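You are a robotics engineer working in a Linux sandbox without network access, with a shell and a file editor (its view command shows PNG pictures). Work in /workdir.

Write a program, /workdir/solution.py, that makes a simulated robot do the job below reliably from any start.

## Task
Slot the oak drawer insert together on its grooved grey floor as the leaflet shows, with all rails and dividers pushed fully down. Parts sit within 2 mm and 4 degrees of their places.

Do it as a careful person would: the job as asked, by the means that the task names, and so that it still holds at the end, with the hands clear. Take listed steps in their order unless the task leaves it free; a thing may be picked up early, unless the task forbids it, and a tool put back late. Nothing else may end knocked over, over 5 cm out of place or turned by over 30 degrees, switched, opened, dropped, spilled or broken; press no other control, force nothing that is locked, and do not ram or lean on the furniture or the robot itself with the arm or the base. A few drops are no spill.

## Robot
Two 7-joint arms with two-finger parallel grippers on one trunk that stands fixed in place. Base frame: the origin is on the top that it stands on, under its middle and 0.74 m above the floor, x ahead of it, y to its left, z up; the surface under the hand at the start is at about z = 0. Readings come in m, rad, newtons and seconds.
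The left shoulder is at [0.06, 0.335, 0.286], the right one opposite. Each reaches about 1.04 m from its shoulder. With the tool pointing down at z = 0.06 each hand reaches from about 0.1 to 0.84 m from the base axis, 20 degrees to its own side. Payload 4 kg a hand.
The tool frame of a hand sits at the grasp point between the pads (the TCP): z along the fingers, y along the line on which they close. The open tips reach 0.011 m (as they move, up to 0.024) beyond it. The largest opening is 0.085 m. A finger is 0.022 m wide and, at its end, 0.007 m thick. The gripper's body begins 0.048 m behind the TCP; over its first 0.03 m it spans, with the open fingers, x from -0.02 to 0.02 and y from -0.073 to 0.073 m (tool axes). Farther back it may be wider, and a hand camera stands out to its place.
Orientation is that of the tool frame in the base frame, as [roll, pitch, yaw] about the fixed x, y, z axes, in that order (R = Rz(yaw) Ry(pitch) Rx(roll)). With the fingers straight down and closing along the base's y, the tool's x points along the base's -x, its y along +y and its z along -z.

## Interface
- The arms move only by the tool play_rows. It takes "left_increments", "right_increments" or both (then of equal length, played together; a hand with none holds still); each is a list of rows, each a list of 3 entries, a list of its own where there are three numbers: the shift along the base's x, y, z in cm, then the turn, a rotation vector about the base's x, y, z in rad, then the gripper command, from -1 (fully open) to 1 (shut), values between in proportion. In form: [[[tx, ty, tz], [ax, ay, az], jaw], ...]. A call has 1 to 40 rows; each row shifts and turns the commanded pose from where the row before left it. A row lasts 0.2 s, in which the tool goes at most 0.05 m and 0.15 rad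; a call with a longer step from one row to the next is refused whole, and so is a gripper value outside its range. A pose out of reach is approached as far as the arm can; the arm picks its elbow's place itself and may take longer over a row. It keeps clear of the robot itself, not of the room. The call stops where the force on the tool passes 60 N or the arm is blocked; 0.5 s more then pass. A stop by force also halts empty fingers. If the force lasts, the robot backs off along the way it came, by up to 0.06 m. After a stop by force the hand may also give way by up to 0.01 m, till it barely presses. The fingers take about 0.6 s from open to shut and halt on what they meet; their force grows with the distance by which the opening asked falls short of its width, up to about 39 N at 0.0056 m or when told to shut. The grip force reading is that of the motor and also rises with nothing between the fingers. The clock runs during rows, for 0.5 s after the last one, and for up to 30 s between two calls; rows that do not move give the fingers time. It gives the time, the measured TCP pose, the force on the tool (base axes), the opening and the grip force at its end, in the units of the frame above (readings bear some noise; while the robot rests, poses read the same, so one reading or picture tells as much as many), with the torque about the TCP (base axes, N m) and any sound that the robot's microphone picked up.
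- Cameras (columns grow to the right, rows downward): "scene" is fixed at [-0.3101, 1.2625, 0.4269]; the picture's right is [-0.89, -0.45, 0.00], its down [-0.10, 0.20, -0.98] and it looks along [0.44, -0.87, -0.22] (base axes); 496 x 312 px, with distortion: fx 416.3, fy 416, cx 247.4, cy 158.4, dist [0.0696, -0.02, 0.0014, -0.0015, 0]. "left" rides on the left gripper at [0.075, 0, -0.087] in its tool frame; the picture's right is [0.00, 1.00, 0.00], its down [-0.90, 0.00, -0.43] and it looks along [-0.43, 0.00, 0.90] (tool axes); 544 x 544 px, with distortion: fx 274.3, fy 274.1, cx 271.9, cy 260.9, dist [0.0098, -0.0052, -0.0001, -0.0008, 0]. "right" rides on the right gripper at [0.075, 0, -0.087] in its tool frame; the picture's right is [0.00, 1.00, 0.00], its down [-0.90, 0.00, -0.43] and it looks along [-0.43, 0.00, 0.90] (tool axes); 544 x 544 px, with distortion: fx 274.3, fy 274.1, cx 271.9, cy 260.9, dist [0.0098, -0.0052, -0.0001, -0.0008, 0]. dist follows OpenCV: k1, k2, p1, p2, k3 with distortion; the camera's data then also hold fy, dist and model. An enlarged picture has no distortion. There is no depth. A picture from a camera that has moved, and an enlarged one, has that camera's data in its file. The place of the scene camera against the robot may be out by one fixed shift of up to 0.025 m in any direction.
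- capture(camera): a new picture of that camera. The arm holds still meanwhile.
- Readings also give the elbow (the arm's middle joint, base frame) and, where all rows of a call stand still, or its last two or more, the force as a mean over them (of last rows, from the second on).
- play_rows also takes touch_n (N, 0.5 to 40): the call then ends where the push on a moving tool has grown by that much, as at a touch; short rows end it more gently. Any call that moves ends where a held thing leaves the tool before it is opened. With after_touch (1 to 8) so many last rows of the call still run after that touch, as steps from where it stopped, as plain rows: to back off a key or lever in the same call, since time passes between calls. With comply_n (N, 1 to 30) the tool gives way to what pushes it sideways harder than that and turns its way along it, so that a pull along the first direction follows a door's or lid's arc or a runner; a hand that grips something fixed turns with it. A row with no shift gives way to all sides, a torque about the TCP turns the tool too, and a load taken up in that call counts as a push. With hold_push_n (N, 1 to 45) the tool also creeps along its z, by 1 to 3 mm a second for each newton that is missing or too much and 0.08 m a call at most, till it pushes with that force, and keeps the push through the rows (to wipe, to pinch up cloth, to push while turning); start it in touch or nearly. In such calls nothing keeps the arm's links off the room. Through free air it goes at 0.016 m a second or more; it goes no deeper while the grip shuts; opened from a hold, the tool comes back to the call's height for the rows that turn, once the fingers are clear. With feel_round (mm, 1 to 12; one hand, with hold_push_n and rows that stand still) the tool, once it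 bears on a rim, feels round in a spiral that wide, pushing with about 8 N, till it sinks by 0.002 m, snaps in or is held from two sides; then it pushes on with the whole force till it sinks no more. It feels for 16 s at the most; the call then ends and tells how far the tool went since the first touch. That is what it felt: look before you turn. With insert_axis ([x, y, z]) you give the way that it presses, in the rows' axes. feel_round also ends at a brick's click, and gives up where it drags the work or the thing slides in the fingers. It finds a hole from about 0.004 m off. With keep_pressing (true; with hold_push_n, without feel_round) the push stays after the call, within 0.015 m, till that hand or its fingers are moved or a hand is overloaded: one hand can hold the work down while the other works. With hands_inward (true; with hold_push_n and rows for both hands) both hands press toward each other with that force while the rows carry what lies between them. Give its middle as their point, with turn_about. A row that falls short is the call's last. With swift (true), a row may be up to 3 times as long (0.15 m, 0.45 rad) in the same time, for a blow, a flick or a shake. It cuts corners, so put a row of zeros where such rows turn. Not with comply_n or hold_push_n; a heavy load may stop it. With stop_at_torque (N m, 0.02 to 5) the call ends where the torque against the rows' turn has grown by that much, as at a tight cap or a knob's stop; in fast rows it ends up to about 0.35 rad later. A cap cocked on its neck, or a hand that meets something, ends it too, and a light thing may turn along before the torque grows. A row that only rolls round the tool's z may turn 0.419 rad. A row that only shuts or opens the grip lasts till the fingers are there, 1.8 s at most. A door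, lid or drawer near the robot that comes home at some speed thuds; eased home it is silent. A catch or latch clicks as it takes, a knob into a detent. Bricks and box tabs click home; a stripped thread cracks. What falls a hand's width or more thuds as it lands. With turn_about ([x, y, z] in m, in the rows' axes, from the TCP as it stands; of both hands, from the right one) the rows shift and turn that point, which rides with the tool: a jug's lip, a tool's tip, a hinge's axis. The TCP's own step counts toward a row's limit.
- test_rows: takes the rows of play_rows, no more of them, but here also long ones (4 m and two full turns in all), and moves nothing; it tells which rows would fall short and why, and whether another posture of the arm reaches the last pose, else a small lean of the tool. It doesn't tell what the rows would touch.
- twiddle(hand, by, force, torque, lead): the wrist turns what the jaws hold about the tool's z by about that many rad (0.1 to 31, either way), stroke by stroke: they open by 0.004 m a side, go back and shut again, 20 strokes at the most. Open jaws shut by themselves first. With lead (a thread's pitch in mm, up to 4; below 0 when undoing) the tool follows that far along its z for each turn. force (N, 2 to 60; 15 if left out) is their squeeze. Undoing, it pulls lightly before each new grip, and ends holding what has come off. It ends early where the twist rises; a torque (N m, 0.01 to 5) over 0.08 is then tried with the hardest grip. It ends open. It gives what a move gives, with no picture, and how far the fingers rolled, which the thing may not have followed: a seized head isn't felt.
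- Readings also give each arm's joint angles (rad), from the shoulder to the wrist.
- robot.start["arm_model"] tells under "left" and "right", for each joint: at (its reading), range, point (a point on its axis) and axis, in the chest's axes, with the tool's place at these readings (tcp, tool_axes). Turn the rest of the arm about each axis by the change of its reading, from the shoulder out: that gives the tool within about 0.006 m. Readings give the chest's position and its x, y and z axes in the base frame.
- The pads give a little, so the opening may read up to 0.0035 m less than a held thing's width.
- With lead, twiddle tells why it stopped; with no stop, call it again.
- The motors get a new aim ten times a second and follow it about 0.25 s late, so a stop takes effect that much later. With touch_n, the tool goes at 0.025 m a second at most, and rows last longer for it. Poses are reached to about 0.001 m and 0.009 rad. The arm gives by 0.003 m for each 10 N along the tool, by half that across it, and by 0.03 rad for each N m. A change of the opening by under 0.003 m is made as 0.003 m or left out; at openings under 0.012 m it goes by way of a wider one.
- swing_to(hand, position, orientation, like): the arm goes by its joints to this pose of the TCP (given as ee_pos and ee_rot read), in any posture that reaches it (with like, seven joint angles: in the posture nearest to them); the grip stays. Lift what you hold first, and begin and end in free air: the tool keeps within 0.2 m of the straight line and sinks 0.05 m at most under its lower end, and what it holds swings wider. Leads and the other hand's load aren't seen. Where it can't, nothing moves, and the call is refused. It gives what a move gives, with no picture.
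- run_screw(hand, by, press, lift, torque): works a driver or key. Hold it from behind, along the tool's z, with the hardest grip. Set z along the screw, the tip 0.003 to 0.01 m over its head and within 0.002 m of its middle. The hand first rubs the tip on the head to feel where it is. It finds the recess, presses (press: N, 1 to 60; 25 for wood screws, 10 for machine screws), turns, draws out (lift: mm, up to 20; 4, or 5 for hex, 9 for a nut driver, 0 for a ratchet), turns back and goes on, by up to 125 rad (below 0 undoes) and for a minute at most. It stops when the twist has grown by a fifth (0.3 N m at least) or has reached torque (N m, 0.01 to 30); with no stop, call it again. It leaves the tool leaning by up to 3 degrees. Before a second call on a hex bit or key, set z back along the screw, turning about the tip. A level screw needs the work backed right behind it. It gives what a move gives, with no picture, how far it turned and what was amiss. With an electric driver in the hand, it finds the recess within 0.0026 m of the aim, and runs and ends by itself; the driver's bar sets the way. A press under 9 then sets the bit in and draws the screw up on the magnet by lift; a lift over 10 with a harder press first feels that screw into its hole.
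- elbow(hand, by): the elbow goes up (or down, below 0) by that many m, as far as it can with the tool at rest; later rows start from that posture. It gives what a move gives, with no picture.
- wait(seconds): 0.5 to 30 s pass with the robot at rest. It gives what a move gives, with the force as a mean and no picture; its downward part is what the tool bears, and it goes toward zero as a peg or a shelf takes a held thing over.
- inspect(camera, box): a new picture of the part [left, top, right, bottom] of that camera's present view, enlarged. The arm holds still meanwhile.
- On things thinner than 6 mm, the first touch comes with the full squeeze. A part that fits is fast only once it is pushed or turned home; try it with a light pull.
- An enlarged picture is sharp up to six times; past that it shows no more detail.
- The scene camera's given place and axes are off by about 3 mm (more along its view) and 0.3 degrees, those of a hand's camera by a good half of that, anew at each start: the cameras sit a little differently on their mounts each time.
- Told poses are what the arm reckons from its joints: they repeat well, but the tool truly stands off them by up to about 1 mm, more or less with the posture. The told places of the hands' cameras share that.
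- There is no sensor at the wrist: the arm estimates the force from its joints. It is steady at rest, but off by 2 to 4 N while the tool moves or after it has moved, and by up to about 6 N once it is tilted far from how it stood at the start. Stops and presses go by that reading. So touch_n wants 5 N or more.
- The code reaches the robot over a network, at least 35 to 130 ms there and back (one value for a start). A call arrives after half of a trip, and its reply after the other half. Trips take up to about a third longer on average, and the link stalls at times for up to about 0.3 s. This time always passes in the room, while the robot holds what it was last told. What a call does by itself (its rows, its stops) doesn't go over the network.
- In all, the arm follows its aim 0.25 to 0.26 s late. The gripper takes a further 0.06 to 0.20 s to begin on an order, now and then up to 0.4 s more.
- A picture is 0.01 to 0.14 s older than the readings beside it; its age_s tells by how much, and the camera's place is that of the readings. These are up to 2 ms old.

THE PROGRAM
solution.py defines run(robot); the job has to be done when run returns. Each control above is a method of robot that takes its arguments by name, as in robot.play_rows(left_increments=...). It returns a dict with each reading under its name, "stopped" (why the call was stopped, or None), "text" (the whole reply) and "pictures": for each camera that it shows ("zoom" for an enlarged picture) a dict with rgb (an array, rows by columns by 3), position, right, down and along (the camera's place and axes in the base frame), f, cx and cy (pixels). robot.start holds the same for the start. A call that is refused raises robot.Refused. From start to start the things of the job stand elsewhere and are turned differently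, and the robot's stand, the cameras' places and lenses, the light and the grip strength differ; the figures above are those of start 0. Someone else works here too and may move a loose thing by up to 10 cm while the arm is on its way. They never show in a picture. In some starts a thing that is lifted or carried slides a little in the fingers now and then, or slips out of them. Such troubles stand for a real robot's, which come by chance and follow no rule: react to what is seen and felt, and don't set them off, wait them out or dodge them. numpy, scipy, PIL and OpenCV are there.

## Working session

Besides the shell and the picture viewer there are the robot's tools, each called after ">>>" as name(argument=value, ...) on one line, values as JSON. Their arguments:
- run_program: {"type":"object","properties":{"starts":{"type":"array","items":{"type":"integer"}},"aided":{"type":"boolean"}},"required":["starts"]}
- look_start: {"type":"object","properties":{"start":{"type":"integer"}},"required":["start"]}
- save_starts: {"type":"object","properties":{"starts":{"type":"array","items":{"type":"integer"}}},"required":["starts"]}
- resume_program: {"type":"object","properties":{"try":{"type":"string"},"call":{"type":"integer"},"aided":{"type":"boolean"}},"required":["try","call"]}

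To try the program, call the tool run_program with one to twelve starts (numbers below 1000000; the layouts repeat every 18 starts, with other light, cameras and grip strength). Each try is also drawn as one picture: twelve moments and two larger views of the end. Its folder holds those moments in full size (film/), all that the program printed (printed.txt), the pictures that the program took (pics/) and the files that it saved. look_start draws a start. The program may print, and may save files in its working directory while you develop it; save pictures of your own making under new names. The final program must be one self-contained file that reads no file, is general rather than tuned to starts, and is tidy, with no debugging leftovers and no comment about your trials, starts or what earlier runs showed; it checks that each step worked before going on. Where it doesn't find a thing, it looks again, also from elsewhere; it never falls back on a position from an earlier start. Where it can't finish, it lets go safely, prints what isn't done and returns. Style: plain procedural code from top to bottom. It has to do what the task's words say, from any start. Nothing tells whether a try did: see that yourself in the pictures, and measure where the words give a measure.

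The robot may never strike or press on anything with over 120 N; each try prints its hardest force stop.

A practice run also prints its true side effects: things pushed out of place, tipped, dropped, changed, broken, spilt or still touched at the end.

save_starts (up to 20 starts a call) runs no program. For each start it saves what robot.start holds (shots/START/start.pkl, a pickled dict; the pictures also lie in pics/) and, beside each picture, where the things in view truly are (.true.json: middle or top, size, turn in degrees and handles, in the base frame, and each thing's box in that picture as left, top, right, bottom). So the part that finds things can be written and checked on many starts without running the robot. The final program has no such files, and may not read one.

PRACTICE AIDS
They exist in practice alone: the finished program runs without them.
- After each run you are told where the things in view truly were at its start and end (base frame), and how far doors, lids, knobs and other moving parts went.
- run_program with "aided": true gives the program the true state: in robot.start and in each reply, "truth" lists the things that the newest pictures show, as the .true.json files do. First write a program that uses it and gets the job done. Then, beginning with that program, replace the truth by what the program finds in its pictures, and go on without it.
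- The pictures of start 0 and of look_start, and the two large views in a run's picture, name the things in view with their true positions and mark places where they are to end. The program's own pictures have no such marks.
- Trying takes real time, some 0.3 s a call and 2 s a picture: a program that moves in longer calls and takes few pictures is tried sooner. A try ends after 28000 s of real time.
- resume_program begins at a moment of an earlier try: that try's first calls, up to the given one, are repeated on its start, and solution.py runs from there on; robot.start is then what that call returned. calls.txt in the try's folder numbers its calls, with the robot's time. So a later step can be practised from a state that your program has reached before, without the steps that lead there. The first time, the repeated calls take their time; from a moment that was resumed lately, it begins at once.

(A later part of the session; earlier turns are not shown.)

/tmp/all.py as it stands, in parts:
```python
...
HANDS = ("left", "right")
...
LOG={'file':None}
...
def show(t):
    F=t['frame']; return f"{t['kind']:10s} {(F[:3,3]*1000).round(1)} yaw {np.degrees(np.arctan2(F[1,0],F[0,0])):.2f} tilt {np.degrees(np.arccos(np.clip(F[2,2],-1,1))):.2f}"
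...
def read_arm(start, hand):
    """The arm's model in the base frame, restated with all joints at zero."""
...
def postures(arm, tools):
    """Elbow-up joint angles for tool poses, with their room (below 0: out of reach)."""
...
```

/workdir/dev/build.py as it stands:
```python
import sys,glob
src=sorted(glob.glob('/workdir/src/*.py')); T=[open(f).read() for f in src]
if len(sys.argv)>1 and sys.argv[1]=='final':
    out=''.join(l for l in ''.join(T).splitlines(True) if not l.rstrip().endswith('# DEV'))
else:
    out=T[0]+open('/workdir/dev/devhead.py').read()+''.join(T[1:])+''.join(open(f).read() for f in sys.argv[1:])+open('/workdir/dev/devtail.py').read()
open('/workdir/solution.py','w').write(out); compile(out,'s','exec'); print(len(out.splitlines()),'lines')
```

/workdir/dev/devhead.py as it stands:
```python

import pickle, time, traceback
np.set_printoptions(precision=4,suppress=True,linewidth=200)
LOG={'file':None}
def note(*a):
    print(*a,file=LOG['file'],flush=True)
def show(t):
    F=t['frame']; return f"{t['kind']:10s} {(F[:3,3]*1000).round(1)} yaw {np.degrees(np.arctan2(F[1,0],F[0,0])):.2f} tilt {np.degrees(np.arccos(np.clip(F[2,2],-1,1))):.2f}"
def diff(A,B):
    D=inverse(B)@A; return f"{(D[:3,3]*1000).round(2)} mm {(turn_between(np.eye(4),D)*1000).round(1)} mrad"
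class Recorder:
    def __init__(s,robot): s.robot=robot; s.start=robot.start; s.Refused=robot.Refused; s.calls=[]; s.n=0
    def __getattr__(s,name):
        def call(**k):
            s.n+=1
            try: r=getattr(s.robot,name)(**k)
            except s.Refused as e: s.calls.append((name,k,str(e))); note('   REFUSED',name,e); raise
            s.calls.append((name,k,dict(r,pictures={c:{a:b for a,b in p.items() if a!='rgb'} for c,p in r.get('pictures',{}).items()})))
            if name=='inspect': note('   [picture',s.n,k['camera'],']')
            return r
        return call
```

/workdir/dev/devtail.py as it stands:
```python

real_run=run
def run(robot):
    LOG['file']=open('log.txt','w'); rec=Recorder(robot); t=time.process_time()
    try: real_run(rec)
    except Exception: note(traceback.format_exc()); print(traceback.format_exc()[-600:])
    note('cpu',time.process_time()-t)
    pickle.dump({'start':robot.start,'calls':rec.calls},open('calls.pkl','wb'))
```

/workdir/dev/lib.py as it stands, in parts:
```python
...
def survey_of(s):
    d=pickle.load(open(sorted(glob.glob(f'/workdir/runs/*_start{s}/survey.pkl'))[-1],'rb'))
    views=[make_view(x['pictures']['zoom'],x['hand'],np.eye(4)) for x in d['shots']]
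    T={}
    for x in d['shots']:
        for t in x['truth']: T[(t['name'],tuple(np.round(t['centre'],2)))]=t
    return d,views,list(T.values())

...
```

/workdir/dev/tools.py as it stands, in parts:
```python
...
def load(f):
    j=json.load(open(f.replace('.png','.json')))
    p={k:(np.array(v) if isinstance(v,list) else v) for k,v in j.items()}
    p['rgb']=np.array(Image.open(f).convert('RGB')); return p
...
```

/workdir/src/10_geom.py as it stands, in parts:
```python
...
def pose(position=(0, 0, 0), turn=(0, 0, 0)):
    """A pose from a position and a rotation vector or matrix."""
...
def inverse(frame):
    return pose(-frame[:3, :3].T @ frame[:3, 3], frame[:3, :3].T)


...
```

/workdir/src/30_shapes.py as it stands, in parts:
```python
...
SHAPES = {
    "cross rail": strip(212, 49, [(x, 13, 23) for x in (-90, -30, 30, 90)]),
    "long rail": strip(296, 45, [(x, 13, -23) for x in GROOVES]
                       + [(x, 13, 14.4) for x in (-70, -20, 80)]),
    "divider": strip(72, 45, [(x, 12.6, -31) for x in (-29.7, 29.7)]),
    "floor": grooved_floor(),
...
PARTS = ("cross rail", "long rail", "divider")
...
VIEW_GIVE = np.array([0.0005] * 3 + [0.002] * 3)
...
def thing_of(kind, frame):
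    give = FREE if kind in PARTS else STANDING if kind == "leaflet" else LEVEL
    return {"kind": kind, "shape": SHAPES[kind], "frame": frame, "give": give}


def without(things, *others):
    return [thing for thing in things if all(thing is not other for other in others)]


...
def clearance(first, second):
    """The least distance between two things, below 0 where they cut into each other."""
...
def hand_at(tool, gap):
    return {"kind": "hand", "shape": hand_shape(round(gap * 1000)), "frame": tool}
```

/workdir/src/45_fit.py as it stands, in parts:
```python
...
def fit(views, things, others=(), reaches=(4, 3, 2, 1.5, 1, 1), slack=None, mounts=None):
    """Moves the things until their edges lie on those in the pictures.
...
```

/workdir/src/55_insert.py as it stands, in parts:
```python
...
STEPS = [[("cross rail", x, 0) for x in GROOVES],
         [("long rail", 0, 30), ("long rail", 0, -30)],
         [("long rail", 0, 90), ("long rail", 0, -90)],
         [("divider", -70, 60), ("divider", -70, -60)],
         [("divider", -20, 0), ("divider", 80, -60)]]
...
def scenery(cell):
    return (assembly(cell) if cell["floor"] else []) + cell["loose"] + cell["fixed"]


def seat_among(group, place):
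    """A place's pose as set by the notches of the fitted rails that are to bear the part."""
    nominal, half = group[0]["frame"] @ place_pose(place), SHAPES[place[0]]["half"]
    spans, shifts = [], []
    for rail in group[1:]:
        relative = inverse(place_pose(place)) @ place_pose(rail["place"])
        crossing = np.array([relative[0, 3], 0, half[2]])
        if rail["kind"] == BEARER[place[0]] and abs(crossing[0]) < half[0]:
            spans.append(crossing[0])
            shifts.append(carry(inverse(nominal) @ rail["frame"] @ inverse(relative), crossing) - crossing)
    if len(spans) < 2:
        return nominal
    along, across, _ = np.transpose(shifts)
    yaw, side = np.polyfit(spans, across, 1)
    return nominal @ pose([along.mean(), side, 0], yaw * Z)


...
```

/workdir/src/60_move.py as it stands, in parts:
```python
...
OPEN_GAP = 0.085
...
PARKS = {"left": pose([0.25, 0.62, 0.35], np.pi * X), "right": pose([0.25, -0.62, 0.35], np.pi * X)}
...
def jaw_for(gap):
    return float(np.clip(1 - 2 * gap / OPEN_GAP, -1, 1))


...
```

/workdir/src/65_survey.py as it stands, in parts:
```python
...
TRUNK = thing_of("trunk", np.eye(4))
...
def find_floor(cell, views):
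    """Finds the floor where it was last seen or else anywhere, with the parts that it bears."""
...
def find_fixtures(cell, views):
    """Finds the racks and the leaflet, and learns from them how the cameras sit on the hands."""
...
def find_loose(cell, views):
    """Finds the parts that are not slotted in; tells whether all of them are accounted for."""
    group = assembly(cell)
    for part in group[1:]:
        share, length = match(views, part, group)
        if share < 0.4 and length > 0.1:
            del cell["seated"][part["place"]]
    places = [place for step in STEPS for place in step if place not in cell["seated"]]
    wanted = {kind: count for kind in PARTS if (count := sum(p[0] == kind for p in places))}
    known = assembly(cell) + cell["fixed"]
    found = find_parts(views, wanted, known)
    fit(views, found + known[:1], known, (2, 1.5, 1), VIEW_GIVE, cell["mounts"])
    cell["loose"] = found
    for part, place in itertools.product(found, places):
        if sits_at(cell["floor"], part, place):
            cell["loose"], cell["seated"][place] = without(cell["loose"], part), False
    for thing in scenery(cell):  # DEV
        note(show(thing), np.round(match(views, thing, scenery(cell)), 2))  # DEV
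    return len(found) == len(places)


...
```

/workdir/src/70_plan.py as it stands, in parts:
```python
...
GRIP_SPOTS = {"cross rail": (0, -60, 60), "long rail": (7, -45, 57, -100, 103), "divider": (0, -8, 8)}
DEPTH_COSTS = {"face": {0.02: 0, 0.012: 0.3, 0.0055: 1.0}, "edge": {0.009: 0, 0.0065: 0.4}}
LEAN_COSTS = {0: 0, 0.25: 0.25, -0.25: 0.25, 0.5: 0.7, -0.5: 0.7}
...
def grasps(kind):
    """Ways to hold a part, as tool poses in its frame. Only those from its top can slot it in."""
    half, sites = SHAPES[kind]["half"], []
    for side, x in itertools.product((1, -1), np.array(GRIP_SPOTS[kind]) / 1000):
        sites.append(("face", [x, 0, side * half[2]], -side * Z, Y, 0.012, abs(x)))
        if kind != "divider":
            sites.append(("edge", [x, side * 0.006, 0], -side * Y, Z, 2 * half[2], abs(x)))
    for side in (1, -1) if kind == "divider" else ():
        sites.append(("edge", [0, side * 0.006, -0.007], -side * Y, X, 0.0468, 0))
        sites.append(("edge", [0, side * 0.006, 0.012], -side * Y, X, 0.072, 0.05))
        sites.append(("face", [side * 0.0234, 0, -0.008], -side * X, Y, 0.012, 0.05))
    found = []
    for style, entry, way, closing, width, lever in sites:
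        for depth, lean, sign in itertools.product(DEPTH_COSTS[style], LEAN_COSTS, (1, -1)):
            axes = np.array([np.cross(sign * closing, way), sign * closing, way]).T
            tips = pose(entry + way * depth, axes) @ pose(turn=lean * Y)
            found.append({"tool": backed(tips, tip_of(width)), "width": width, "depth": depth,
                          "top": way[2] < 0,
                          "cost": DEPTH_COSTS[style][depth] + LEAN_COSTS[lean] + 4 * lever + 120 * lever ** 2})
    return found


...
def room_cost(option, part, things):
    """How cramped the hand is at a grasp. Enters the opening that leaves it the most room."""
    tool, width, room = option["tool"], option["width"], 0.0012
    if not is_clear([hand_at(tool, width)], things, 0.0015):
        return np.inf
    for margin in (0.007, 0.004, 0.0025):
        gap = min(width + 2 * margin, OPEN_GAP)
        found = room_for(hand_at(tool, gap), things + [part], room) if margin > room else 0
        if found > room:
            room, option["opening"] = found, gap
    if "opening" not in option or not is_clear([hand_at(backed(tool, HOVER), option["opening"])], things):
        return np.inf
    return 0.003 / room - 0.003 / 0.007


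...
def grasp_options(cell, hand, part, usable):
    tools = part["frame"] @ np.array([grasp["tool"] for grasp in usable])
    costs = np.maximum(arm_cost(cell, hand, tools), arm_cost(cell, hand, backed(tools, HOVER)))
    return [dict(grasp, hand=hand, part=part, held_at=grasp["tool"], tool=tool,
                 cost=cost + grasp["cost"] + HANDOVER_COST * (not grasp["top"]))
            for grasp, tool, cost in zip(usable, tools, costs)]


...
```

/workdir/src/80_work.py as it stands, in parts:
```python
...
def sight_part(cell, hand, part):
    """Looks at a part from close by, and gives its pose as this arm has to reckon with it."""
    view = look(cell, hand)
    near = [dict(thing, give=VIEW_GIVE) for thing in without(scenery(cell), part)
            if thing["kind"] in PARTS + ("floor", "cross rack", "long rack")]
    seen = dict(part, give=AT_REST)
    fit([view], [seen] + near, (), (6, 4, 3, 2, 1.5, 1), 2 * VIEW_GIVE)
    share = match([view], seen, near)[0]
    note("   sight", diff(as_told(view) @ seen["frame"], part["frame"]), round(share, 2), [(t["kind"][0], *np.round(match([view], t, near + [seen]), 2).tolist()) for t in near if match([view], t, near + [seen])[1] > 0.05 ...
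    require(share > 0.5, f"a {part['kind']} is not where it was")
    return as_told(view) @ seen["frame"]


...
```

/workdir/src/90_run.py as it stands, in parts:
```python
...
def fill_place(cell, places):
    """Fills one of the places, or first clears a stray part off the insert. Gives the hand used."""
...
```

```bash
cd /workdir; python3 - <<'EOF'
p='src/55_insert.py'; s=open(p).read()
s=s.replace('''def seat_among(''','''def landmarks(things):
    """Those of the things whose shapes are known exactly."""
    return [thing for thing in things if thing["kind"] in PARTS + ("floor", "cross rack", "long rack")]


def seat_among(''')
open(p,'w').write(s)
p='src/65_survey.py'; s=open(p).read()
s=s.replace('fit(views, found + known[:1], known,','fit(views, found + landmarks(known), known,')
open(p,'w').write(s)
p='src/80_work.py'; s=open(p).read()
s=s.replace('''    near = [dict(thing, give=VIEW_GIVE) for thing in without(scenery(cell), part)
            if thing["kind"] in PARTS + ("floor", "cross rack", "long rack")]
''','''    near = [dict(thing, give=VIEW_GIVE) for thing in landmarks(without(scenery(cell), part))]
''')
open(p,'w').write(s)
EOF
cat > dev/cache.py <<'EOF'
exec(open('/workdir/dev/lib.py').read())
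import sys
LOG['file']=open('/dev/null','w')
for s in map(int,sys.argv[1:]):
    d,views,truth=survey_of(s); views=views[:12]
    cell={'floor':None,'fixed':[TRUNK],'loose':[],'seated':{},'mounts':{h:np.eye(4) for h in HANDS}}
    find_floor(cell,views); a=find_fixtures(cell,views); b=find_loose(cell,views)
    if s==8: cell['loose'].append(thing_of('divider',pose([.574,-.419,.0315],np.radians(174)*Z)))
    pickle.dump([(t['kind'],t['frame']) for t in scenery(cell)],open(f'/workdir/dev/layout{s}.pkl','wb')); print(s,a,b)
EOF
(OMP_NUM_THREADS=1 python3 dev/cache.py 0 1 2 3 4 5 6 7 8 > /tmp/a.txt 2>&1 &) ; OMP_NUM_THREADS=1 python3 dev/cache.py 9 10 11 12 13 14 15 16 17 > /tmp/b.txt 2>&1; sleep 25; cat /tmp/a.txt /tmp/b.txt | tr '\n' ';'
cat > dev/mock.py <<'EOF'
"""kinematic dry run of the planner"""
exec(open('/workdir/dev/lib.py').read())
import sys
LOG['file']=open('/tmp/mock.log','w')
def set_pose(cell,hand,T):
    cell['now'][hand+'_ee_pos']=T[:3,3]; cell['now'][hand+'_ee_rot']=Rotation.from_matrix(T[:3,:3]).as_euler('xyz')
    j=postures(cell['arms'][hand],[T])[0][0]; cell['now'][hand+'_joint angles']=j
    if hand in cell['held']: cell['held'][hand]['frame']=T@cell['held'][hand]['grip']
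def move(cell,hand,poses,stride=0,**o):
    if len(poses)>2:
        r=postures(cell['arms'][hand],poses)[1].min()
        if r<0.0: print('      !! path out of reach',hand,round(r,3),poses[-1][:3,3])
    set_pose(cell,hand,poses[-1]); cell['now'][hand+'_finger_gap']=max(OPEN_GAP*(1-cell['jaw'][hand])/2,cell['held'][hand]['width'] if hand in cell['held'] else 0)
W={}
def set_gap(cell,hand,gap): cell['jaw'][hand]=jaw_for(gap); cell['now'][hand+'_finger_gap']=gap or W['w']
def look(*a): return None
def sight_grip(*a): pass
def sight_part(cell,hand,part): return part['frame']
def sight_seat(cell,hand,slot): return slot['frame']@inverse(cell['held'][hand]['grip'])
def bear_down(cell,hand,seat,press): set_pose(cell,hand,seat); return 0
otake=take
def take(cell,pick):
    W['w']=pick['width']; h=pick['held_at']; lean=np.degrees(np.arccos(np.abs(h[:3,2]).max()))
    W['t'].append(f"{pick['hand'][0]}:{'top' if pick['top'] else 'w%d'%(pick['width']*1000)} x{h[0,3]*1000:.0f} d{pick['depth']*1000:.0f} l{lean:.0f} m{(pick['opening']-pick['width'])*500:.0f} c{pick['cost']:.1f}")
    otake(cell,pick)
def cell_of(s):
    st=pickle.load(open(f'/workdir/shots/{s}/start.pkl','rb')); T=[thing_of(k,f) for k,f in pickle.load(open(f'/workdir/dev/layout{s}.pkl','rb'))]
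    cell={'now':dict(st),'floor':T[0],'fixed':[t for t in T[1:] if t['kind'] not in PARTS],'loose':[t for t in T if t['kind'] in PARTS],'seated':{},'held':{},'jaw':dict.fromkeys(HANDS,-1.0),
      'arms':{h:read_arm(st,h) for h in HANDS},'tried':{h:[] for h in HANDS}}
    for h in HANDS: set_pose(cell,h,PARKS[h])
    return cell
if __name__=='__main__':
  for s in map(int,sys.argv[1:]):
    cell=cell_of(s); t0=time.time(); out=[]
    try:
        for step in STEPS:
            while True:
                places=[p for p in step if p not in cell['seated']]
                if not places: break
                t1=time.time(); W['t']=[]; fill_place(cell,places)
                txt=' -> '.join(W['t'])
                if len(W['t'])>1 or float(txt.split('c')[-1])>1.0 or time.time()-t1>6: print('   ',places[0][0],txt,'%.0fs'%(time.time()-t1))
    except RuntimeError as e: print('   FAIL',e,W['t'])
    print('start',s,'%.0fs'%(time.time()-t0),flush=True)
EOF
OMP_NUM_THREADS=1 timeout 250 python3 dev/mock.py 0 2 10
```

```text
0 True True;1 True True;2 True True;3 True True;4 True True;5 True True;6 True True;7 True True;8 True False;9 True True;10 True True;11 True True;12 True True;13 True True;14 True True;15 True True;16 True True;17 True True;   FAIL no divider is in sight and within reach []
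start 0 2s
    long rail l:w45 x7 d9 l0 m7 c3.1 -> r:top x-45 d20 l0 m7 c0.4 0s
    divider r:w72 x0 d9 l0 m4 c4.1 -> l:top x0 d12 l0 m7 c0.5 1s
start 2 3s
   FAIL no long rail is in sight and within reach []
start 10 1s
```

```bash
cd /workdir; cat > /tmp/a.py <<'EOF'
__name__='x'
exec(open('/workdir/dev/mock.py').read())
for s,kind,places in ((0,'divider',STEPS[3]),(10,'long rail',STEPS[1])):
  cell=cell_of(s); things=scenery(cell)
  for part in cell['loose']:
    if part['kind']!=kind: continue
    print(show(part))
    usable=[g for g in grasps(kind) if (part['frame']@g['tool'])[2,2]<-0.75]
    for hand in HANDS:
        O=[o for o in grasp_options(cell,hand,part,usable) if o['cost']<np.inf]
        R=[room_cost(o,part,without(things,part)) for o in O]
        print('   ',hand,len(usable),len(O),np.isfinite(R).sum(), min([o['cost']+r for o,r in zip(O,R)]+[np.inf]))
        if not np.isfinite(R).any():
            for o in sorted(O,key=lambda o:(o['depth'],o['cost']))[:3]:
                print('       ',o['depth'],o['held_at'][:3,3],[(t['kind'],round(float(c),4)) for t in things if (c:=clearance(hand_at(o['tool'],o['width']+.005),t))<0.005])
EOF
python3 /tmp/a.py
```

```text
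divider    [ 242.4 -404.7    6.4] yaw -46.83 tilt 90.52
    left 40 8 0 inf
        0.0065 [ 0.     0.018 -0.017] [('cross rail', -0.0005), ('divider', 0.0026), ('divider', 0.0009), ('cross rack', -0.0028)]
        0.0065 [ 0.     0.018 -0.017] [('divider', 0.0026), ('divider', 0.0009), ('cross rack', -0.0028)]
        0.0065 [0.    0.012 0.005] [('divider', 0.0025), ('cross rack', 0.0042)]
    right 40 5 0 inf
        0.0065 [ 0.     0.018 -0.017] [('cross rail', -0.0005), ('divider', 0.0026), ('divider', 0.0009), ('cross rack', -0.0028)]
        0.0065 [0.    0.012 0.005] [('divider', 0.0025), ('cross rack', 0.0042)]
        0.0065 [ 0.     0.018 -0.017] [('divider', 0.0026), ('divider', 0.0009), ('cross rack', -0.0028)]
divider    [ 114.2 -184.8   23.1] yaw 1.00 tilt 0.46
    left 90 90 90 1.9984014443252818e-15
    right 90 7 7 1.5862140975979642
divider    [ 221.1 -299.4   31.8] yaw 139.77 tilt 0.22
    left 90 54 30 5.551115123125783e-16
    right 90 16 16 1.0433766774938515
divider    [ 77.8 -86.3  22.4] yaw 65.71 tilt 0.61
    left 90 90 6 0.2867627676127871
    right 90 33 0 inf
        0.0055 [0.006 0.    0.04 ] [('divider', 0.0025), ('trunk', -0.0194)]
        0.0055 [0.014 0.    0.04 ] [('divider', 0.0025), ('trunk', -0.018)]
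        0.0055 [-0.002  0.     0.04 ] [('divider', 0.0025), ('trunk', -0.0182)]
long rail  [425.8 420.8  31.9] yaw -0.04 tilt 0.18
    left 150 87 81 0.055920586731510825
    right 150 0 0 inf
long rail  [425.8 370.7  32. ] yaw -0.04 tilt 0.35
    left 150 61 0 inf
        0.0055 [0.007 0.    0.041] [('long rail', 0.0025), ('long rail', 0.0007)]
        0.0055 [0.013 0.    0.04 ] [('long rail', 0.0025), ('long rail', -0.0016)]
        0.0055 [-0.045  0.     0.041] [('long rail', 0.0025), ('long rail', 0.0007)]
    right 150 6 0 inf
        0.0055 [-0.111  0.     0.038] [('long rail', 0.0025), ('long rail', 0.002)]
        0.0055 [-0.111  0.     0.038] [('long rail', 0.0025), ('long rail', 0.002)]
        0.012 [-0.111  0.     0.032] [('long rail', 0.0025), ('long rail', -0.0021)]
long rail  [474.7 345.7  32.1] yaw -179.91 tilt 0.17
    left 150 48 0 inf
        0.0055 [0.007 0.    0.041] [('long rail', 0.0005), ('long rail', 0.0025), ('long rail', 0.0007)]
        0.0055 [0.001 0.    0.04 ] [('long rail', -0.0015), ('long rail', 0.0025), ('long rail', -0.0014)]
        0.0055 [-0.045  0.     0.041] [('long rail', 0.0006), ('long rail', 0.0025), ('long rail', 0.0007)]
    right 150 13 0 inf
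        0.0055 [0.068 0.    0.038] [('long rail', 0.0001), ('long rail', 0.0025), ('long rail', 0.0002)]
        0.0055 [0.068 0.    0.038] [('long rail', 0.0001), ('long rail', 0.0025), ('long rail', 0.0002)]
        0.0055 [0.114 0.    0.038] [('long rail', -0.0018), ('long rail', 0.0025), ('long rail', -0.0017)]
long rail  [425.7 321.   32. ] yaw -0.01 tilt 0.17
    left 150 49 0 inf
        0.0055 [0.007 0.    0.041] [('long rail', 0.0006), ('long rail', 0.0025)]
        0.0055 [0.013 0.    0.04 ] [('long rail', -0.0018), ('long rail', 0.0025)]
        0.0055 [-0.045  0.     0.041] [('long rail', 0.0006), ('long rail', 0.0025)]
    right 150 41 0 inf
        0.0055 [-0.004  0.     0.038] [('long rail', -0.0027), ('long rail', 0.0025)]
        0.0055 [-0.004  0.     0.038] [('long rail', -0.0027), ('long rail', 0.0025)]
        0.0055 [-0.051  0.     0.04 ] [('long rail', -0.0013), ('long rail', 0.0025)]
```

```bash
cd /workdir; python3 - <<'EOF'
p='src/70_plan.py'; s=open(p).read()
s=s.replace('{"face": {0.02: 0, 0.012: 0.3, 0.0055: 1.0}, "edge": {0.009: 0, 0.0065: 0.4}}','{"face": {0.02: 0, 0.012: 0.3, 0.005: 1.0, 0.004: 1.6}, "edge": {0.0095: 0, 0.007: 0.6}}')
s=s.replace('''        if kind != "divider":
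            sites.append(("edge", [x, side * 0.006, 0], -side * Y, Z, 2 * half[2], abs(x)))''','''        sites.append(("edge", [x, side * 0.006, 0], -side * Y, Z, 2 * half[2],
                      0.15 if kind == "divider" else abs(x)))''')
s=s.replace('pose(entry + way * depth, axes)','pose(entry + way * (depth - 0.011 * abs(np.sin(lean))), axes)')
s=s.replace('things, 0.0015):','things, room):')
open(p,'w').write(s)
EOF
(OMP_NUM_THREADS=1 python3 dev/mock.py 0 1 2 3 4 5 6 7 8 > /tmp/a.txt 2>&1 &) ; OMP_NUM_THREADS=1 python3 dev/mock.py 9 10 11 12 13 14 15 16 17 > /tmp/b.txt 2>&1; sleep 8; cat /tmp/a.txt /tmp/b.txt
```

```text
    divider l:w72 x0 d10 l29 m4 c4.6 -> r:top x0 d20 l0 m7 c0.2 1s
start 0 2s
start 1 3s
    long rail l:w45 x7 d10 l0 m7 c3.1 -> r:top x-45 d20 l0 m7 c0.4 0s
    divider r:w72 x0 d10 l14 m7 c3.8 -> l:top x-6 d12 l14 m3 c1.5 1s
start 2 3s
start 3 2s
    divider l:w72 x0 d10 l0 m7 c3.5 -> r:top x0 d12 l0 m7 c0.3 1s
start 4 3s
    long rail l:top x7 d20 l0 m7 c1.1 0s
    divider l:w72 x0 d10 l14 m4 c4.3 -> r:top x0 d20 l0 m7 c0.2 1s
start 5 3s
start 6 3s
    long rail l:w45 x2 d10 l14 m7 c3.4 -> r:top x57 d20 l0 m7 c0.8 0s
start 7 2s
    long rail l:w45 x2 d10 l14 m7 c3.3 -> r:top x-45 d20 l0 m4 c0.8 0s
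start 8 3s
start 9 2s
    long rail l:top x-39 d5 l14 m3 c2.5 1s
    long rail l:top x7 d4 l0 m3 c2.6 0s
start 10 3s
    long rail l:w45 x7 d10 l0 m7 c3.2 -> r:top x-45 d20 l0 m7 c0.4 0s
start 11 3s
    divider r:w72 x0 d10 l29 m7 c4.5 -> l:top x0 d20 l0 m7 c0.3 1s
start 12 3s
    divider r:w72 x0 d10 l14 m7 c3.8 -> l:top x0 d12 l0 m3 c1.2 1s
start 13 3s
    long rail l:w45 x7 d10 l0 m7 c3.3 -> r:top x-45 d20 l0 m7 c0.4 0s
    divider l:w72 x0 d10 l14 m7 c3.8 -> r:top x0 d20 l0 m7 c0.0 0s
start 14 2s
    long rail l:w45 x-95 d7 l14 m2 c6.3 -> r:top x7 d20 l0 m7 c0.0 0s
    divider l:w72 x0 d10 l0 m7 c3.5 -> r:top x0 d12 l0 m7 c0.3 1s
start 15 3s
    long rail l:w45 x7 d10 l0 m7 c3.0 -> r:top x-45 d20 l0 m7 c0.8 0s
start 16 2s
    long rail l:top x103 d20 l0 m7 c1.9 1s
    long rail l:top x-45 d20 l0 m7 c1.9 0s
start 17 3s
```

```bash
cd /workdir; cat > /tmp/a.py <<'EOF'
__name__='x'
exec(open('/workdir/dev/mock.py').read())
part=thing_of('divider',np.eye(4))
for g in grasps('divider'):
    if g['width']==0.0468 and g['depth']>0.009 and g['tool'][1,3]>0 and g['tool'][0,1]>0:
        print(g['tool'][:3,3],g['cost'],[round(float(clearance(hand_at(g['tool'],0.0468+2*m),part)),4) for m in (0.007,0.004,0.0025)])
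print(SHAPES['divider']['boxes']*1000)
EOF
python3 /tmp/a.py
```

```text
[ 0.     0.017 -0.007] 0 [0.0045, 0.0041, 0.0026]
[ 0.     0.019 -0.002] 0.25 [0.0023, 0.0023, 0.0023]
[ 0.     0.019 -0.012] 0.25 [0.0056, 0.0041, 0.0026]
[0.    0.02  0.003] 0.7 [0.0006, 0.0006, 0.0006]
[ 0.     0.02  -0.017] 0.7 [0.0071, 0.0041, 0.0026]
[[[-36.   -6.    8.5]
  [-23.4   6.   22.5]]

 [[-23.4  -6.  -22.5]
  [ 23.4   6.   22.5]]

 [[ 23.4  -6.    8.5]
  [ 36.    6.   22.5]]]
```

```bash
cd /workdir; cat > /tmp/a.py <<'EOF'
__name__='x'
exec(open('/workdir/dev/mock.py').read())
cell=cell_of(4); things=scenery(cell)
for part in cell['loose']:
    if part['kind']=='divider' and abs(part['frame'][2,2])<0.5:
        print(show(part))
        usable=[g for g in grasps('divider') if (part['frame']@g['tool'])[2,2]<-0.75]
        for o in grasp_options(cell,'left',part,usable):
            if o['cost']<4: print(o['width'],o['depth'],round(o['cost'],2),room_cost(o,part,without(things,part)),[(t['kind'],round(float(c),4)) for t in things if (c:=clearance(hand_at(o['tool'],o['width']+.014),t))<0.007])
EOF
python3 /tmp/a.py
```

```text
divider    [ 234.5 -326.4    6.4] yaw -108.29 tilt 90.43
0.0468 0.0095 3.07 inf [('divider', 0.0045), ('cross rack', 0.0)]
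0.0468 0.0095 3.07 inf [('divider', 0.0045), ('cross rack', 0.0)]
0.0468 0.0095 3.25 inf [('divider', 0.0023), ('trunk', -0.0053), ('cross rack', 0.0028)]
0.0468 0.0095 3.25 inf [('divider', 0.0023), ('trunk', -0.0212), ('cross rack', 0.0028)]
0.0468 0.0095 3.7 inf [('divider', 0.0006), ('trunk', -0.0387)]
0.0468 0.0095 3.7 inf [('divider', 0.0006), ('trunk', -0.0387)]
0.0468 0.007 3.67 inf [('divider', 0.0045), ('cross rack', 0.0004)]
0.0468 0.007 3.67 inf [('divider', 0.0045), ('cross rack', 0.0004)]
0.0468 0.007 3.85 inf [('divider', 0.003), ('trunk', -0.0053), ('cross rack', 0.0051)]
0.0468 0.007 3.85 inf [('divider', 0.003), ('trunk', -0.0212), ('cross rack', 0.0051)]
0.072 0.0095 3.5 0.03296703296703457 [('divider', 0.007)]
0.072 0.0095 3.5 inf [('divider', 0.007), ('trunk', 0.0047)]
0.072 0.0095 3.75 inf [('divider', 0.007), ('trunk', -0.0184)]
0.072 0.0095 3.75 inf [('divider', 0.007), ('trunk', -0.0355)]
```

```bash
cd /workdir; python3 dev/build.py
```

```text
1504 lines
```

>>> run_program(starts=[2,3,10,14])

```text
start 2: the program ran to its end; ended at 524 s after 316 calls; force stops 0; side effects: none; picture: runs/010_start2/film.png
truly, at the start (base frame, m): grooved insert floor middle [0.328, 0.167, 0.006], turned -10.0 degrees; cross rail middle [0.46, -0.144, 0.034], turned -1.0 degrees; cross rail middle [0.459, -0.194, 0.034], turned -1.0 degrees; cross rail middle [0.458, -0.244, 0.034], turned -1.0 degrees; long rail middle [0.392, 0.603, 0.011], turned 167.0 degrees; long rail middle [0.366, 0.488, 0.032], turned -5.0 degrees; long rail middle [0.365, 0.33, 0.023], turned 180.0 degrees; long rail middle [0.357, 0.389, 0.032], turned -5.0 degrees; short dark divider middle [0.23, -0.011, 0.023], turned 150.0 degrees; short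 dark divider middle [0.298, -0.192, 0.032], turned -1.0 degrees; short dark divider middle [0.502, -0.284, 0.032], turned -18.0 degrees; short dark divider middle [0.446, -0.355, 0.006], turned 37.0 degrees; cross rail board middle [0.414, -0.218, 0.009], turned -91.0 degrees; drawer insert leaflet middle [0.625, 0.115, 0.133], turned -90.0 degrees; small carcass door middle [0.779, -0.061, 0.191], turned to 0.0 degrees (shut 0.0, open 100.0); long rail board middle [0.364, 0.463, 0.009], turned -95.0 degrees
truly, at the end (base frame, m): grooved insert floor middle [0.327, 0.165, 0.006], turned -9.0 degrees; cross rail middle [0.451, 0.145, 0.033], turned -99.0 degrees; cross rail middle [0.204, 0.184, 0.033], turned 81.0 degrees; cross rail middle [0.362, 0.159, 0.033], turned 81.0 degrees; long rail middle [0.363, 0.453, 0.015], turned 96.0 degrees; long rail middle [0.322, 0.135, 0.035], turned -9.0 degrees; long rail middle [0.313, 0.076, 0.035], turned -9.0 degrees; long rail middle [0.332, 0.194, 0.035], turned -9.0 degrees; short dark divider middle [0.23, -0.011, 0.023], turned 150.0 degrees; short dark divider middle [0.298, -0.192, 0.032], turned -1.0 degrees; short dark divider middle [0.502, -0.284, 0.032], turned -18.0 degrees; short dark divider middle [0.446, -0.355, 0.006], turned 37.0 degrees; long rail board middle [0.364, 0.463, 0.009], turned -95.0 degrees
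truly, parts that move: small carcass door turns from 0 (shut) to 100 (open) degrees: 0 at the start, 0 to 0 on the way, 0 at the end; front right foot stem slides from 0 (shut) to 10 (open) mm: -0 at the start, -0 to -0 on the way, -0 at the end; front right foot turns from 0 (shut) to 720 (open) degrees: -0 at the start, -0 to -0 on the way, -0 at the end
Trouble: a long rail slipped out of the fingers.
Trouble: a long rail slipped out of the fingers.
Trouble: a long rail slipped out of the fingers.
Trouble: the right hand did not get where it should.
Not done: [('long rail', 0, 90), ('long rail', 0, -90), ('divider', -70, 60), ('divider', -70, -60), ('divider', -20, 0), ('divider', 80, -60)].

start 3: the program ran to its end; ended at 570 s after 454 calls; force stops 0; side effects: none; picture: runs/010_start3/film.png
truly, at the start (base frame, m): grooved insert floor middle [0.385, 0.121, 0.006], turned -90.0 degrees; cross rail middle [0.437, -0.171, 0.034], turned 5.0 degrees; cross rail middle [0.441, -0.221, 0.034], turned 5.0 degrees; cross rail middle [0.445, -0.271, 0.034], turned 5.0 degrees; long rail middle [0.425, 0.52, 0.032], turned 0.0 degrees; long rail middle [0.425, 0.47, 0.032], turned 0.0 degrees; long rail middle [0.425, 0.42, 0.032], turned 0.0 degrees; long rail middle [0.348, 0.347, 0.032], turned -5.0 degrees; short dark divider middle [0.199, 0.016, 0.023], turned -58.0 degrees; short dark divider middle [0.209, -0.084, 0.023], turned 44.0 degrees; short dark divider middle [0.245, -0.275, 0.032], turned -169.0 degrees; short dark divider middle [0.454, -0.342, 0.032], turned 82.0 degrees; cross rail board middle [0.399, -0.249, 0.009], turned -85.0 degrees; small carcass door middle [0.779, -0.061, 0.191], turned to 0.0 degrees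 (shut 0.0, open 100.0); drawer insert leaflet middle [0.631, 0.098, 0.133], turned -91.0 degrees; long rail board middle [0.425, 0.445, 0.009], turned -90.0 degrees
truly, at the end (base frame, m): grooved insert floor middle [0.385, 0.121, 0.006], turned -90.0 degrees; cross rail middle [0.385, -0.004, 0.033], turned 0.0 degrees; cross rail middle [0.384, 0.086, 0.033], turned 0.0 degrees; cross rail middle [0.384, 0.246, 0.033], turned 0.0 degrees; long rail middle [0.415, 0.122, 0.035], turned -90.0 degrees; long rail middle [0.354, 0.121, 0.035], turned -90.0 degrees; long rail middle [0.475, 0.122, 0.035], turned -90.0 degrees; long rail middle [0.294, 0.12, 0.035], turned -90.0 degrees; short dark divider middle [0.324, 0.04, 0.035], turned 0.0 degrees; short dark divider middle [0.384, 0.141, 0.035], turned 1.0 degrees; short dark divider middle [0.445, 0.192, 0.035], turned -180.0 degrees; short dark divider middle [0.324, 0.19, 0.035], turned -180.0 degrees; long rail board middle [0.425, 0.446, 0.009], turned -90.0 degrees
truly, parts that move: small carcass door turns from 0 (shut) to 100 (open) degrees: 0 at the start, 0 to 0 on the way, 0 at the end; front right foot stem slides from 0 (shut) to 10 (open) mm: -0 at the start, -0 to -0 on the way, -0 at the end; front right foot turns from 0 (shut) to 720 (open) degrees: -0 at the start, -0 to -0 on the way, -0 at the end; front left foot turns from 0 (shut) to 720 (open) degrees: -0 at the start, -0 to -0 on the way, -0 at the end
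All rails and dividers are slotted in.

start 10: the program ran to its end; ended at 455 s after 271 calls; force stops 0; side effects: none; picture: runs/010_start10/film.png
truly, at the start (base frame, m): grooved insert floor middle [0.274, 0.025, 0.006], turned -35.0 degrees; cross rail middle [0.47, -0.24, 0.034], turned 0.0 degrees; cross rail middle [0.47, -0.29, 0.034], turned 0.0 degrees; cross rail middle [0.47, -0.34, 0.034], turned 0.0 degrees; long rail middle [0.425, 0.42, 0.032], turned 0.0 degrees; long rail middle [0.425, 0.37, 0.032], turned 0.0 degrees; long rail middle [0.425, 0.32, 0.032], turned 0.0 degrees; long rail middle [0.474, 0.345, 0.032], turned -180.0 degrees; short dark divider middle [0.291, -0.194, 0.023], turned 176.0 degrees; short dark divider middle [0.171, -0.139, 0.023], turned 122.0 degrees; short dark divider middle [0.384, -0.444, 0.027], turned 110.0 degrees; short dark divider middle [0.527, -0.377, 0.032], turned -179.0 degrees; drawer insert leaflet middle [0.625, 0.015, 0.133], turned -90.0 degrees; cross rail board middle [0.425, -0.315, 0.009], turned -90.0 degrees; small carcass door middle [0.779, -0.161, 0.191], turned to 0.0 degrees (shut 0.0, open 100.0); long rail board middle [0.425, 0.345, 0.009], turned -90.0 degrees
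truly, at the end (base frame, m): grooved insert floor middle [0.275, 0.024, 0.006], turned -35.0 degrees; cross rail middle [0.172, 0.096, 0.033], turned 55.0 degrees; cross rail middle [0.377, -0.047, 0.033], turned 55.0 degrees; cross rail middle [0.304, 0.005, 0.033], turned 55.0 degrees; long rail middle [0.257, 0.0, 0.035], turned -35.0 degrees; long rail middle [0.292, 0.049, 0.035], turned -35.0 degrees; long rail middle [0.223, -0.05, 0.052], turned -35.0 degrees; long rail middle [0.476, 0.347, 0.032], turned 180.0 degrees; short dark divider middle [0.291, -0.194, 0.023], turned 176.0 degrees; short dark divider middle [0.171, -0.139, 0.023], turned 122.0 degrees; short dark divider middle [0.384, -0.444, 0.027], turned 110.0 degrees; short dark divider middle [0.527, -0.377, 0.032], turned -179.0 degrees
truly, parts that move: small carcass door turns from 0 (shut) to 100 (open) degrees: 0 at the start, 0 to 0 on the way, 0 at the end; front right foot stem slides from 0 (shut) to 10 (open) mm: -0 at the start, -0 to -0 on the way, -0 at the end; front right foot turns from 0 (shut) to 720 (open) degrees: -0 at the start, -0 to -0 on the way, -0 at the end; front left foot stem slides from 0 (shut) to 10 (open) mm: -0 at the start, -0 to -0 on the way, -0 at the end
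Trouble: a long rail slipped out of the fingers.
Trouble: a long rail slipped out of the fingers.
Trouble: the right hand did not get where it should.
Trouble: the right hand did not get where it should.
Not done: [('long rail', 0, 90), ('long rail', 0, -90), ('divider', -70, 60), ('divider', -70, -60), ('divider', -20, 0), ('divider', 80, -60)].

start 14: the program ran to its end; ended at 423 s after 159 calls; force stops 0; side effects: none; picture: runs/010_start14/film.png
truly, at the start (base frame, m): grooved insert floor middle [0.258, 0.092, 0.006], turned 26.0 degrees; cross rail middle [0.42, -0.19, 0.034], turned 0.0 degrees; cross rail middle [0.42, -0.24, 0.034], turned 0.0 degrees; cross rail middle [0.42, -0.29, 0.034], turned 0.0 degrees; long rail middle [0.441, 0.545, 0.006], turned 4.0 degrees; long rail middle [0.375, 0.42, 0.032], turned 0.0 degrees; long rail middle [0.375, 0.37, 0.032], turned 0.0 degrees; long rail middle [0.375, 0.32, 0.032], turned 0.0 degrees; short dark divider middle [0.145, -0.146, 0.023], turned -80.0 degrees; short dark divider middle [0.209, -0.122, 0.023], turned -87.0 degrees; short dark divider middle [0.181, -0.298, 0.006], turned -58.0 degrees; short dark divider middle [0.332, -0.394, 0.027], turned -94.0 degrees; long rail board middle [0.375, 0.395, 0.009], turned -90.0 degrees; drawer insert leaflet middle [0.575, 0.065, 0.133], turned -90.0 degrees; small carcass door middle [0.729, -0.111, 0.191], turned to 0.0 degrees (shut 0.0, open 100.0); cross rail board middle [0.375, -0.265, 0.009], turned -90.0 degrees
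truly, at the end (base frame, m): grooved insert floor middle [0.258, 0.092, 0.006], turned 26.0 degrees; cross rail middle [0.589, -0.32, 0.025], turned -90.0 degrees; cross rail middle [0.42, -0.24, 0.034], turned 0.0 degrees; cross rail middle [0.42, -0.29, 0.034], turned 0.0 degrees; long rail middle [0.441, 0.545, 0.006], turned 4.0 degrees; long rail middle [0.375, 0.42, 0.032], turned 0.0 degrees; long rail middle [0.375, 0.37, 0.032], turned 0.0 degrees; long rail middle [0.375, 0.32, 0.032], turned 0.0 degrees; short dark divider middle [0.145, -0.146, 0.023], turned -80.0 degrees; short dark divider middle [0.209, -0.122, 0.023], turned -87.0 degrees; short dark divider middle [0.181, -0.298, 0.006], turned -58.0 degrees; short dark divider middle [0.332, -0.394, 0.027], turned -94.0 degrees; long rail board middle [0.375, 0.395, 0.009], turned -90.0 degrees
truly, parts that move: small carcass door turns from 0 (shut) to 100 (open) degrees: 0 at the start, 0 to 0 on the way, 0 at the end; front left foot stem slides from 0 (shut) to 10 (open) mm: -0 at the start, -0 to -0 on the way, -0 at the end; front left foot turns from 0 (shut) to 720 (open) degrees: -0 at the start, -0 to -0 on the way, -0 at the end; right carcass side slides from 0 (shut) to 4 (open) mm: 3 at the start, 3 to 3 on the way, 3 at the end
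Trouble: a cross rail slipped out of the fingers.
Trouble: the right hand did not get where it should.
Trouble: the right hand did not get where it should.
Trouble: the right hand did not get where it should.
Not done: [('cross rail', -125, 0), ('cross rail', 35, 0), ('cross rail', 125, 0), ('long rail', 0, 30), ('long rail', 0, -30), ('long rail', 0, 90), ('long rail', 0, -90), ('divider', -70, 60), ('divider', -70, -60), ('divider', -20, 0), ('divider', 80, -60)].
```

```bash
cd /workdir; cat > dev/lg.sh <<'EOF'
#!/bin/bash
# lg.sh folder : condensed log
grep -v "      down\|picture\|^cross r\|^long r\|^divider\|^floor\|^trunk\|^leaflet\|^stand\|^wall\|^tried" runs/$1/log.txt | sed 's/np.float64//g; s/  */ /g' | cut -c1-${2:-200}
EOF
chmod +x dev/lg.sh; dev/lg.sh 010_start14 260 | sed -n '15,80p'
```

```text
 travel left [0.25 0.62 0.35] [0.001 0.0072] [-0.602 0.082 0.436 1.642 -0.04 1.428 1.042]
 travel right [ 0.393 -0.0591 0.3908] [0.0006 0.0015] [ 0.852 0.454 0.691 1.152 -0.555 1.902 0.347]
 travel right [ 0.3923 -0.17 0.3865] [0.0004 0.0028] [ 1.1 0.346 0.927 1.319 -0.175 1.785 -0.209]
 travel right [ 0.2224 -0.1175 0.3909] [0.0004 0.0053] [1.536 0.017 0.506 1.599 0.11 1.724 0.168]
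 travel right [ 0.2037 -0.3468 0.3768] [0.0006 0.0044] [ 0.81 -0.656 0.555 1.972 0.117 1.602 -0.613]
 travel right [ 0.477 -0.3074 0.3928] [0.0007 0.0045] [ 0.531 0.581 1.19 1.112 -0.588 2.032 -0.749]
 travel right [ 0.3587 -0.2222 0.3708] [0.0018 0.0097] [ 1.309 -0.005 0.838 1.663 0.145 1.499 -0.485]
 travel right [ 0.25 -0.62 0.35] [0.0016 0.0051] [ 0.124 0.168 1.326 1.66 -0.162 1.449 1.222]
 travel left [0.2513 0.2301 0.354 ] [0.0011 0.0064] [-0.08 -0.363 -0.072 2.03 -0.33 1.393 1.251]
 travel left [0.4353 0.303 0.3963] [0.0013 0.0073] [ 0.072 0.363 -0.188 1.18 0.201 1.897 -0.243]
 travel left [0.2442 0.3942 0.3644] [0.0014 0.0075] [-0.222 -0.473 0.045 2.032 0.047 1.349 0.77 ]
 travel left [0.2416 0.5736 0.3724] [0.0007 0.0083] [-0.656 0.155 0.745 1.613 -0.414 1.742 1.087]
 travel left [0.4685 0.4175 0.3812] [0.0021 0.0057] [ 0.216 0.429 0.733 1.176 -0.234 1.808 -0.752]
 travel left [0.3547 0.4602 0.3738] [0.0008 0.004 ] [ 0.014 0.052 0.562 1.602 -0.12 1.555 0.557]
 travel left [0.25 0.62 0.35] [0.0014 0.0039] [-0.297 0.08 0.768 1.656 -0.059 1.422 1.073]
== take right cross rail [ 420.2 -191.6 33.3] yaw -0.02 tilt 0.16 cost 0.01 at [0. 0. 0.0285] way [ 0. 0. -1.] depth 0.02 opening 0.026000000000000002
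 travel right [ 0.4204 -0.1913 0.1518] [0.0009 0.0027] [ 1.138 0.586 1.134 1.969 -0.632 1.004 0.298]
 sight [ 0.06 0.1 -0.07] mm [1.8 1.1 0.8] mrad 0.9 [('f', 0.91, 0.53), ('c', 0.81, 0.48), ('c', 0.81, 0.56), ('c', 0.69, 1.49)]
 sight [ 0.33 0.4 -0.25] mm [2.2 1.7 0. ] mrad 0.91 [('f', 0.93, 0.28), ('c', 0.81, 0.4), ('c', 0.83, 0.58), ('c', 0.51, 0.89)]
 at grasp [ 0.26 0.07 -0.4 ] mm [-1.2 0.8 8.7] mrad [-1.5 1. 1.9]
 closed 0.012 36.6 [-1.2 1. 2.4]
 stopped right stopped in row 6 (right hand): the held thing left the tool; the commanded pose is now the measured one
!! TROUBLE a cross rail slipped out of the fingers
 travel right [ 0.393 -0.0591 0.3908] [0.0007 0.0072] [ 0.946 0.485 0.874 1.159 -0.616 1.941 0.414]
 travel right [ 0.3923 -0.17 0.3865] [0.0005 0.0058] [ 1.218 0.412 1.175 1.323 -0.265 1.812 -0.098]
 travel right [ 0.2149 -0.2006 0.3729] [0.0006 0.0032] [ 1.782 -0.421 0.609 1.892 0.264 1.6 -0.007]
 travel right [ 0.1951 -0.4319 0.3851] [0.0011 0.0053] [ 0.929 -0.883 0.834 1.845 0.206 1.756 -0.483]
 travel right [ 0.4704 -0.3947 0.4095] [0.0014 0.0062] [ 2.206 -0.653 1.934 1.047 0.223 1.932 -1.367]
 travel right [ 0.3508 -0.3017 0.3687] [0.0021 0.008 ] [ 1.679 -0.503 1.042 1.78 0.403 1.524 -0.67 ]
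 travel right [ 0.25 -0.62 0.35] [0.0015 0.0077] [ 1.136 -0.798 1.161 1.653 0.731 1.798 0.079]
 travel left [0.2435 0.1525 0.365 ] [0.001 0.0048] [ 0.506 -0.248 -0.209 1.881 -0.035 1.36 0.497]
 travel left [0.4278 0.2172 0.3971] [0.0008 0.0039] [ 0.449 0.44 -0.065 1.105 0.283 1.979 -0.496]
 travel left [0.2347 0.3123 0.3747] [0.0014 0.0073] [ 0.562 -0.407 -0.108 1.998 0.325 1.548 -0.157]
 travel left [0.2354 0.4914 0.3614] [0.001 0.0042] [ 0.276 -0.506 0.853 1.936 0.096 1.384 0.204]
 travel left [0.4685 0.4175 0.3812] [0.001 0.0051] [ 0.442 0.586 1.288 1.173 -0.475 1.909 -0.503]
 travel left [0.3467 0.38 0.3721] [0.0013 0.0079] [ 1.232 -0.241 1.019 1.758 0.326 1.52 -0.248]
 travel left [0.25 0.62 0.35] [0.0007 0.0056] [ 1.038 -0.606 1.332 1.655 0.586 1.642 0.29 ]
 travel right [ 0.3759 -0.0173 0.3913] [0.0279 0.037 ] [ 3.061 -0.75 1.672 1.103 0.476 1.869 -0.586]
!! TROUBLE the right hand did not get where it should
 travel right [ 0.393 -0.0591 0.3908] [0.0008 0.0087] [ 2.922 -0.78 1.59 1.168 0.419 1.817 -0.518]
 travel right [ 0.3923 -0.17 0.3865] [0.0018 0.0043] [ 2.815 -0.525 1.794 1.323 0.466 1.881 -0.948]
 travel right [ 0.2224 -0.1175 0.3909] [0.0012 0.0052] [ 2.831 -0.309 1.417 1.614 0.344 1.805 -0.22 ]
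 travel right [ 0.2037 -0.3468 0.3768] [0.0009 0.0076] [ 1.262 -0.838 0.529 1.972 0.271 1.688 -1.084]
 travel right [ 0.477 -0.3074 0.3928] [0.0004 0.0069] [ 2.466 -0.635 1.901 1.11 0.363 1.902 -1.646]
 travel right [ 0.3587 -0.2222 0.3708] [0.0009 0.009 ] [ 2.321 -0.464 1.292 1.672 0.553 1.693 -1.028]
 travel right [ 0.25 -0.62 0.35] [0.0011 0.006 ] [ 1.129 -0.78 1.175 1.656 0.721 1.784 0.094]
 travel left [0.2513 0.2301 0.354 ] [0.0009 0.0061] [ 1.396 -0.613 0.609 2.049 0.204 1.323 0.34 ]
 travel left [0.4353 0.303 0.3963] [0.001 0.0076] [ 0.888 0.59 1.382 1.211 -0.307 1.943 0.386]
 travel left [0.2442 0.3942 0.3644] [0.0013 0.0083] [ 1.922 0.567 2.885 2.039 -0.279 1.466 1.504]
 travel left [0.2416 0.5736 0.3724] [0.0019 0.0041] [ 1.299 -0.148 2.545 1.609 -0.269 1.674 0.923]
 travel left [0.4685 0.4175 0.3812] [0.0015 0.0046] [ 2.539 -0.422 2.564 1.169 0.206 1.794 -1.136]
 travel left [0.3547 0.4602 0.3738] [0.0003 0.0026] [ 1.815 -0.059 2.34 1.611 -0.056 1.55 0.525]
 travel left [0.25 0.62 0.35] [0.002 0.0026] [ 1.569 -0.082 2.573 1.651 0.044 1.421 0.998]
 travel right [ 0.393 -0.0591 0.3908] [0.0005 0.0084] [ 2.93 -0.731 1.686 1.166 0.358 1.798 -0.468]
 travel right [ 0.3923 -0.17 0.3865] [0.0007 0.0082] [ 2.829 -0.482 1.874 1.326 0.424 1.848 -0.892]
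 travel right [ 0.2149 -0.2006 0.3729] [0.0003 0.01 ] [ 2.199 -0.576 0.709 1.895 0.398 1.707 -0.323]
 travel right [ 0.1951 -0.4319 0.3851] [0.0006 0.0111] [ 1.175 -1.068 0.681 1.841 0.305 1.841 -0.833]
 travel right [ 0.4704 -0.3947 0.4095] [0.001 0.0082] [ 2.19 -0.754 1.695 1.04 0.374 1.979 -1.52 ]
 travel right [ 0.3508 -0.3017 0.3687] [0.0013 0.0049] [ 1.892 -0.703 0.963 1.787 0.569 1.656 -0.934]
 travel right [ 0.25 -0.62 0.35] [0.0009 0.0021] [ 1.14 -0.792 1.159 1.658 0.733 1.796 0.073]
 travel left [0.2435 0.1525 0.365 ] [0.0006 0.0039] [ 2.421 0.579 2.443 1.904 -0.449 1.583 1.264]
 travel left [0.4278 0.2172 0.3971] [0.0013 0.0013] [ 1.138 0.791 1.614 1.138 -0.368 2.028 0.284]
 travel left [0.2347 0.3123 0.3747] [0.0006 0.0086] [ 2.367 0.716 2.69 2.023 -0.113 1.452 0.88 ]
 travel left [0.2354 0.4914 0.3614] [0.0013 0.0059] [ 1.471 0.236 2.847 1.918 -0.37 1.555 1.087]
 travel left [0.4685 0.4175 0.3812] [0.0008 0.0055] [ 2.414 -0.463 2.314 1.18 0.304 1.805 -1.237]
 travel left [0.3467 0.38 0.3721] [0.0008 0.007 ] [ 2.04 0.166 2.328 1.749 -0.012 1.457 0.29 ]
```

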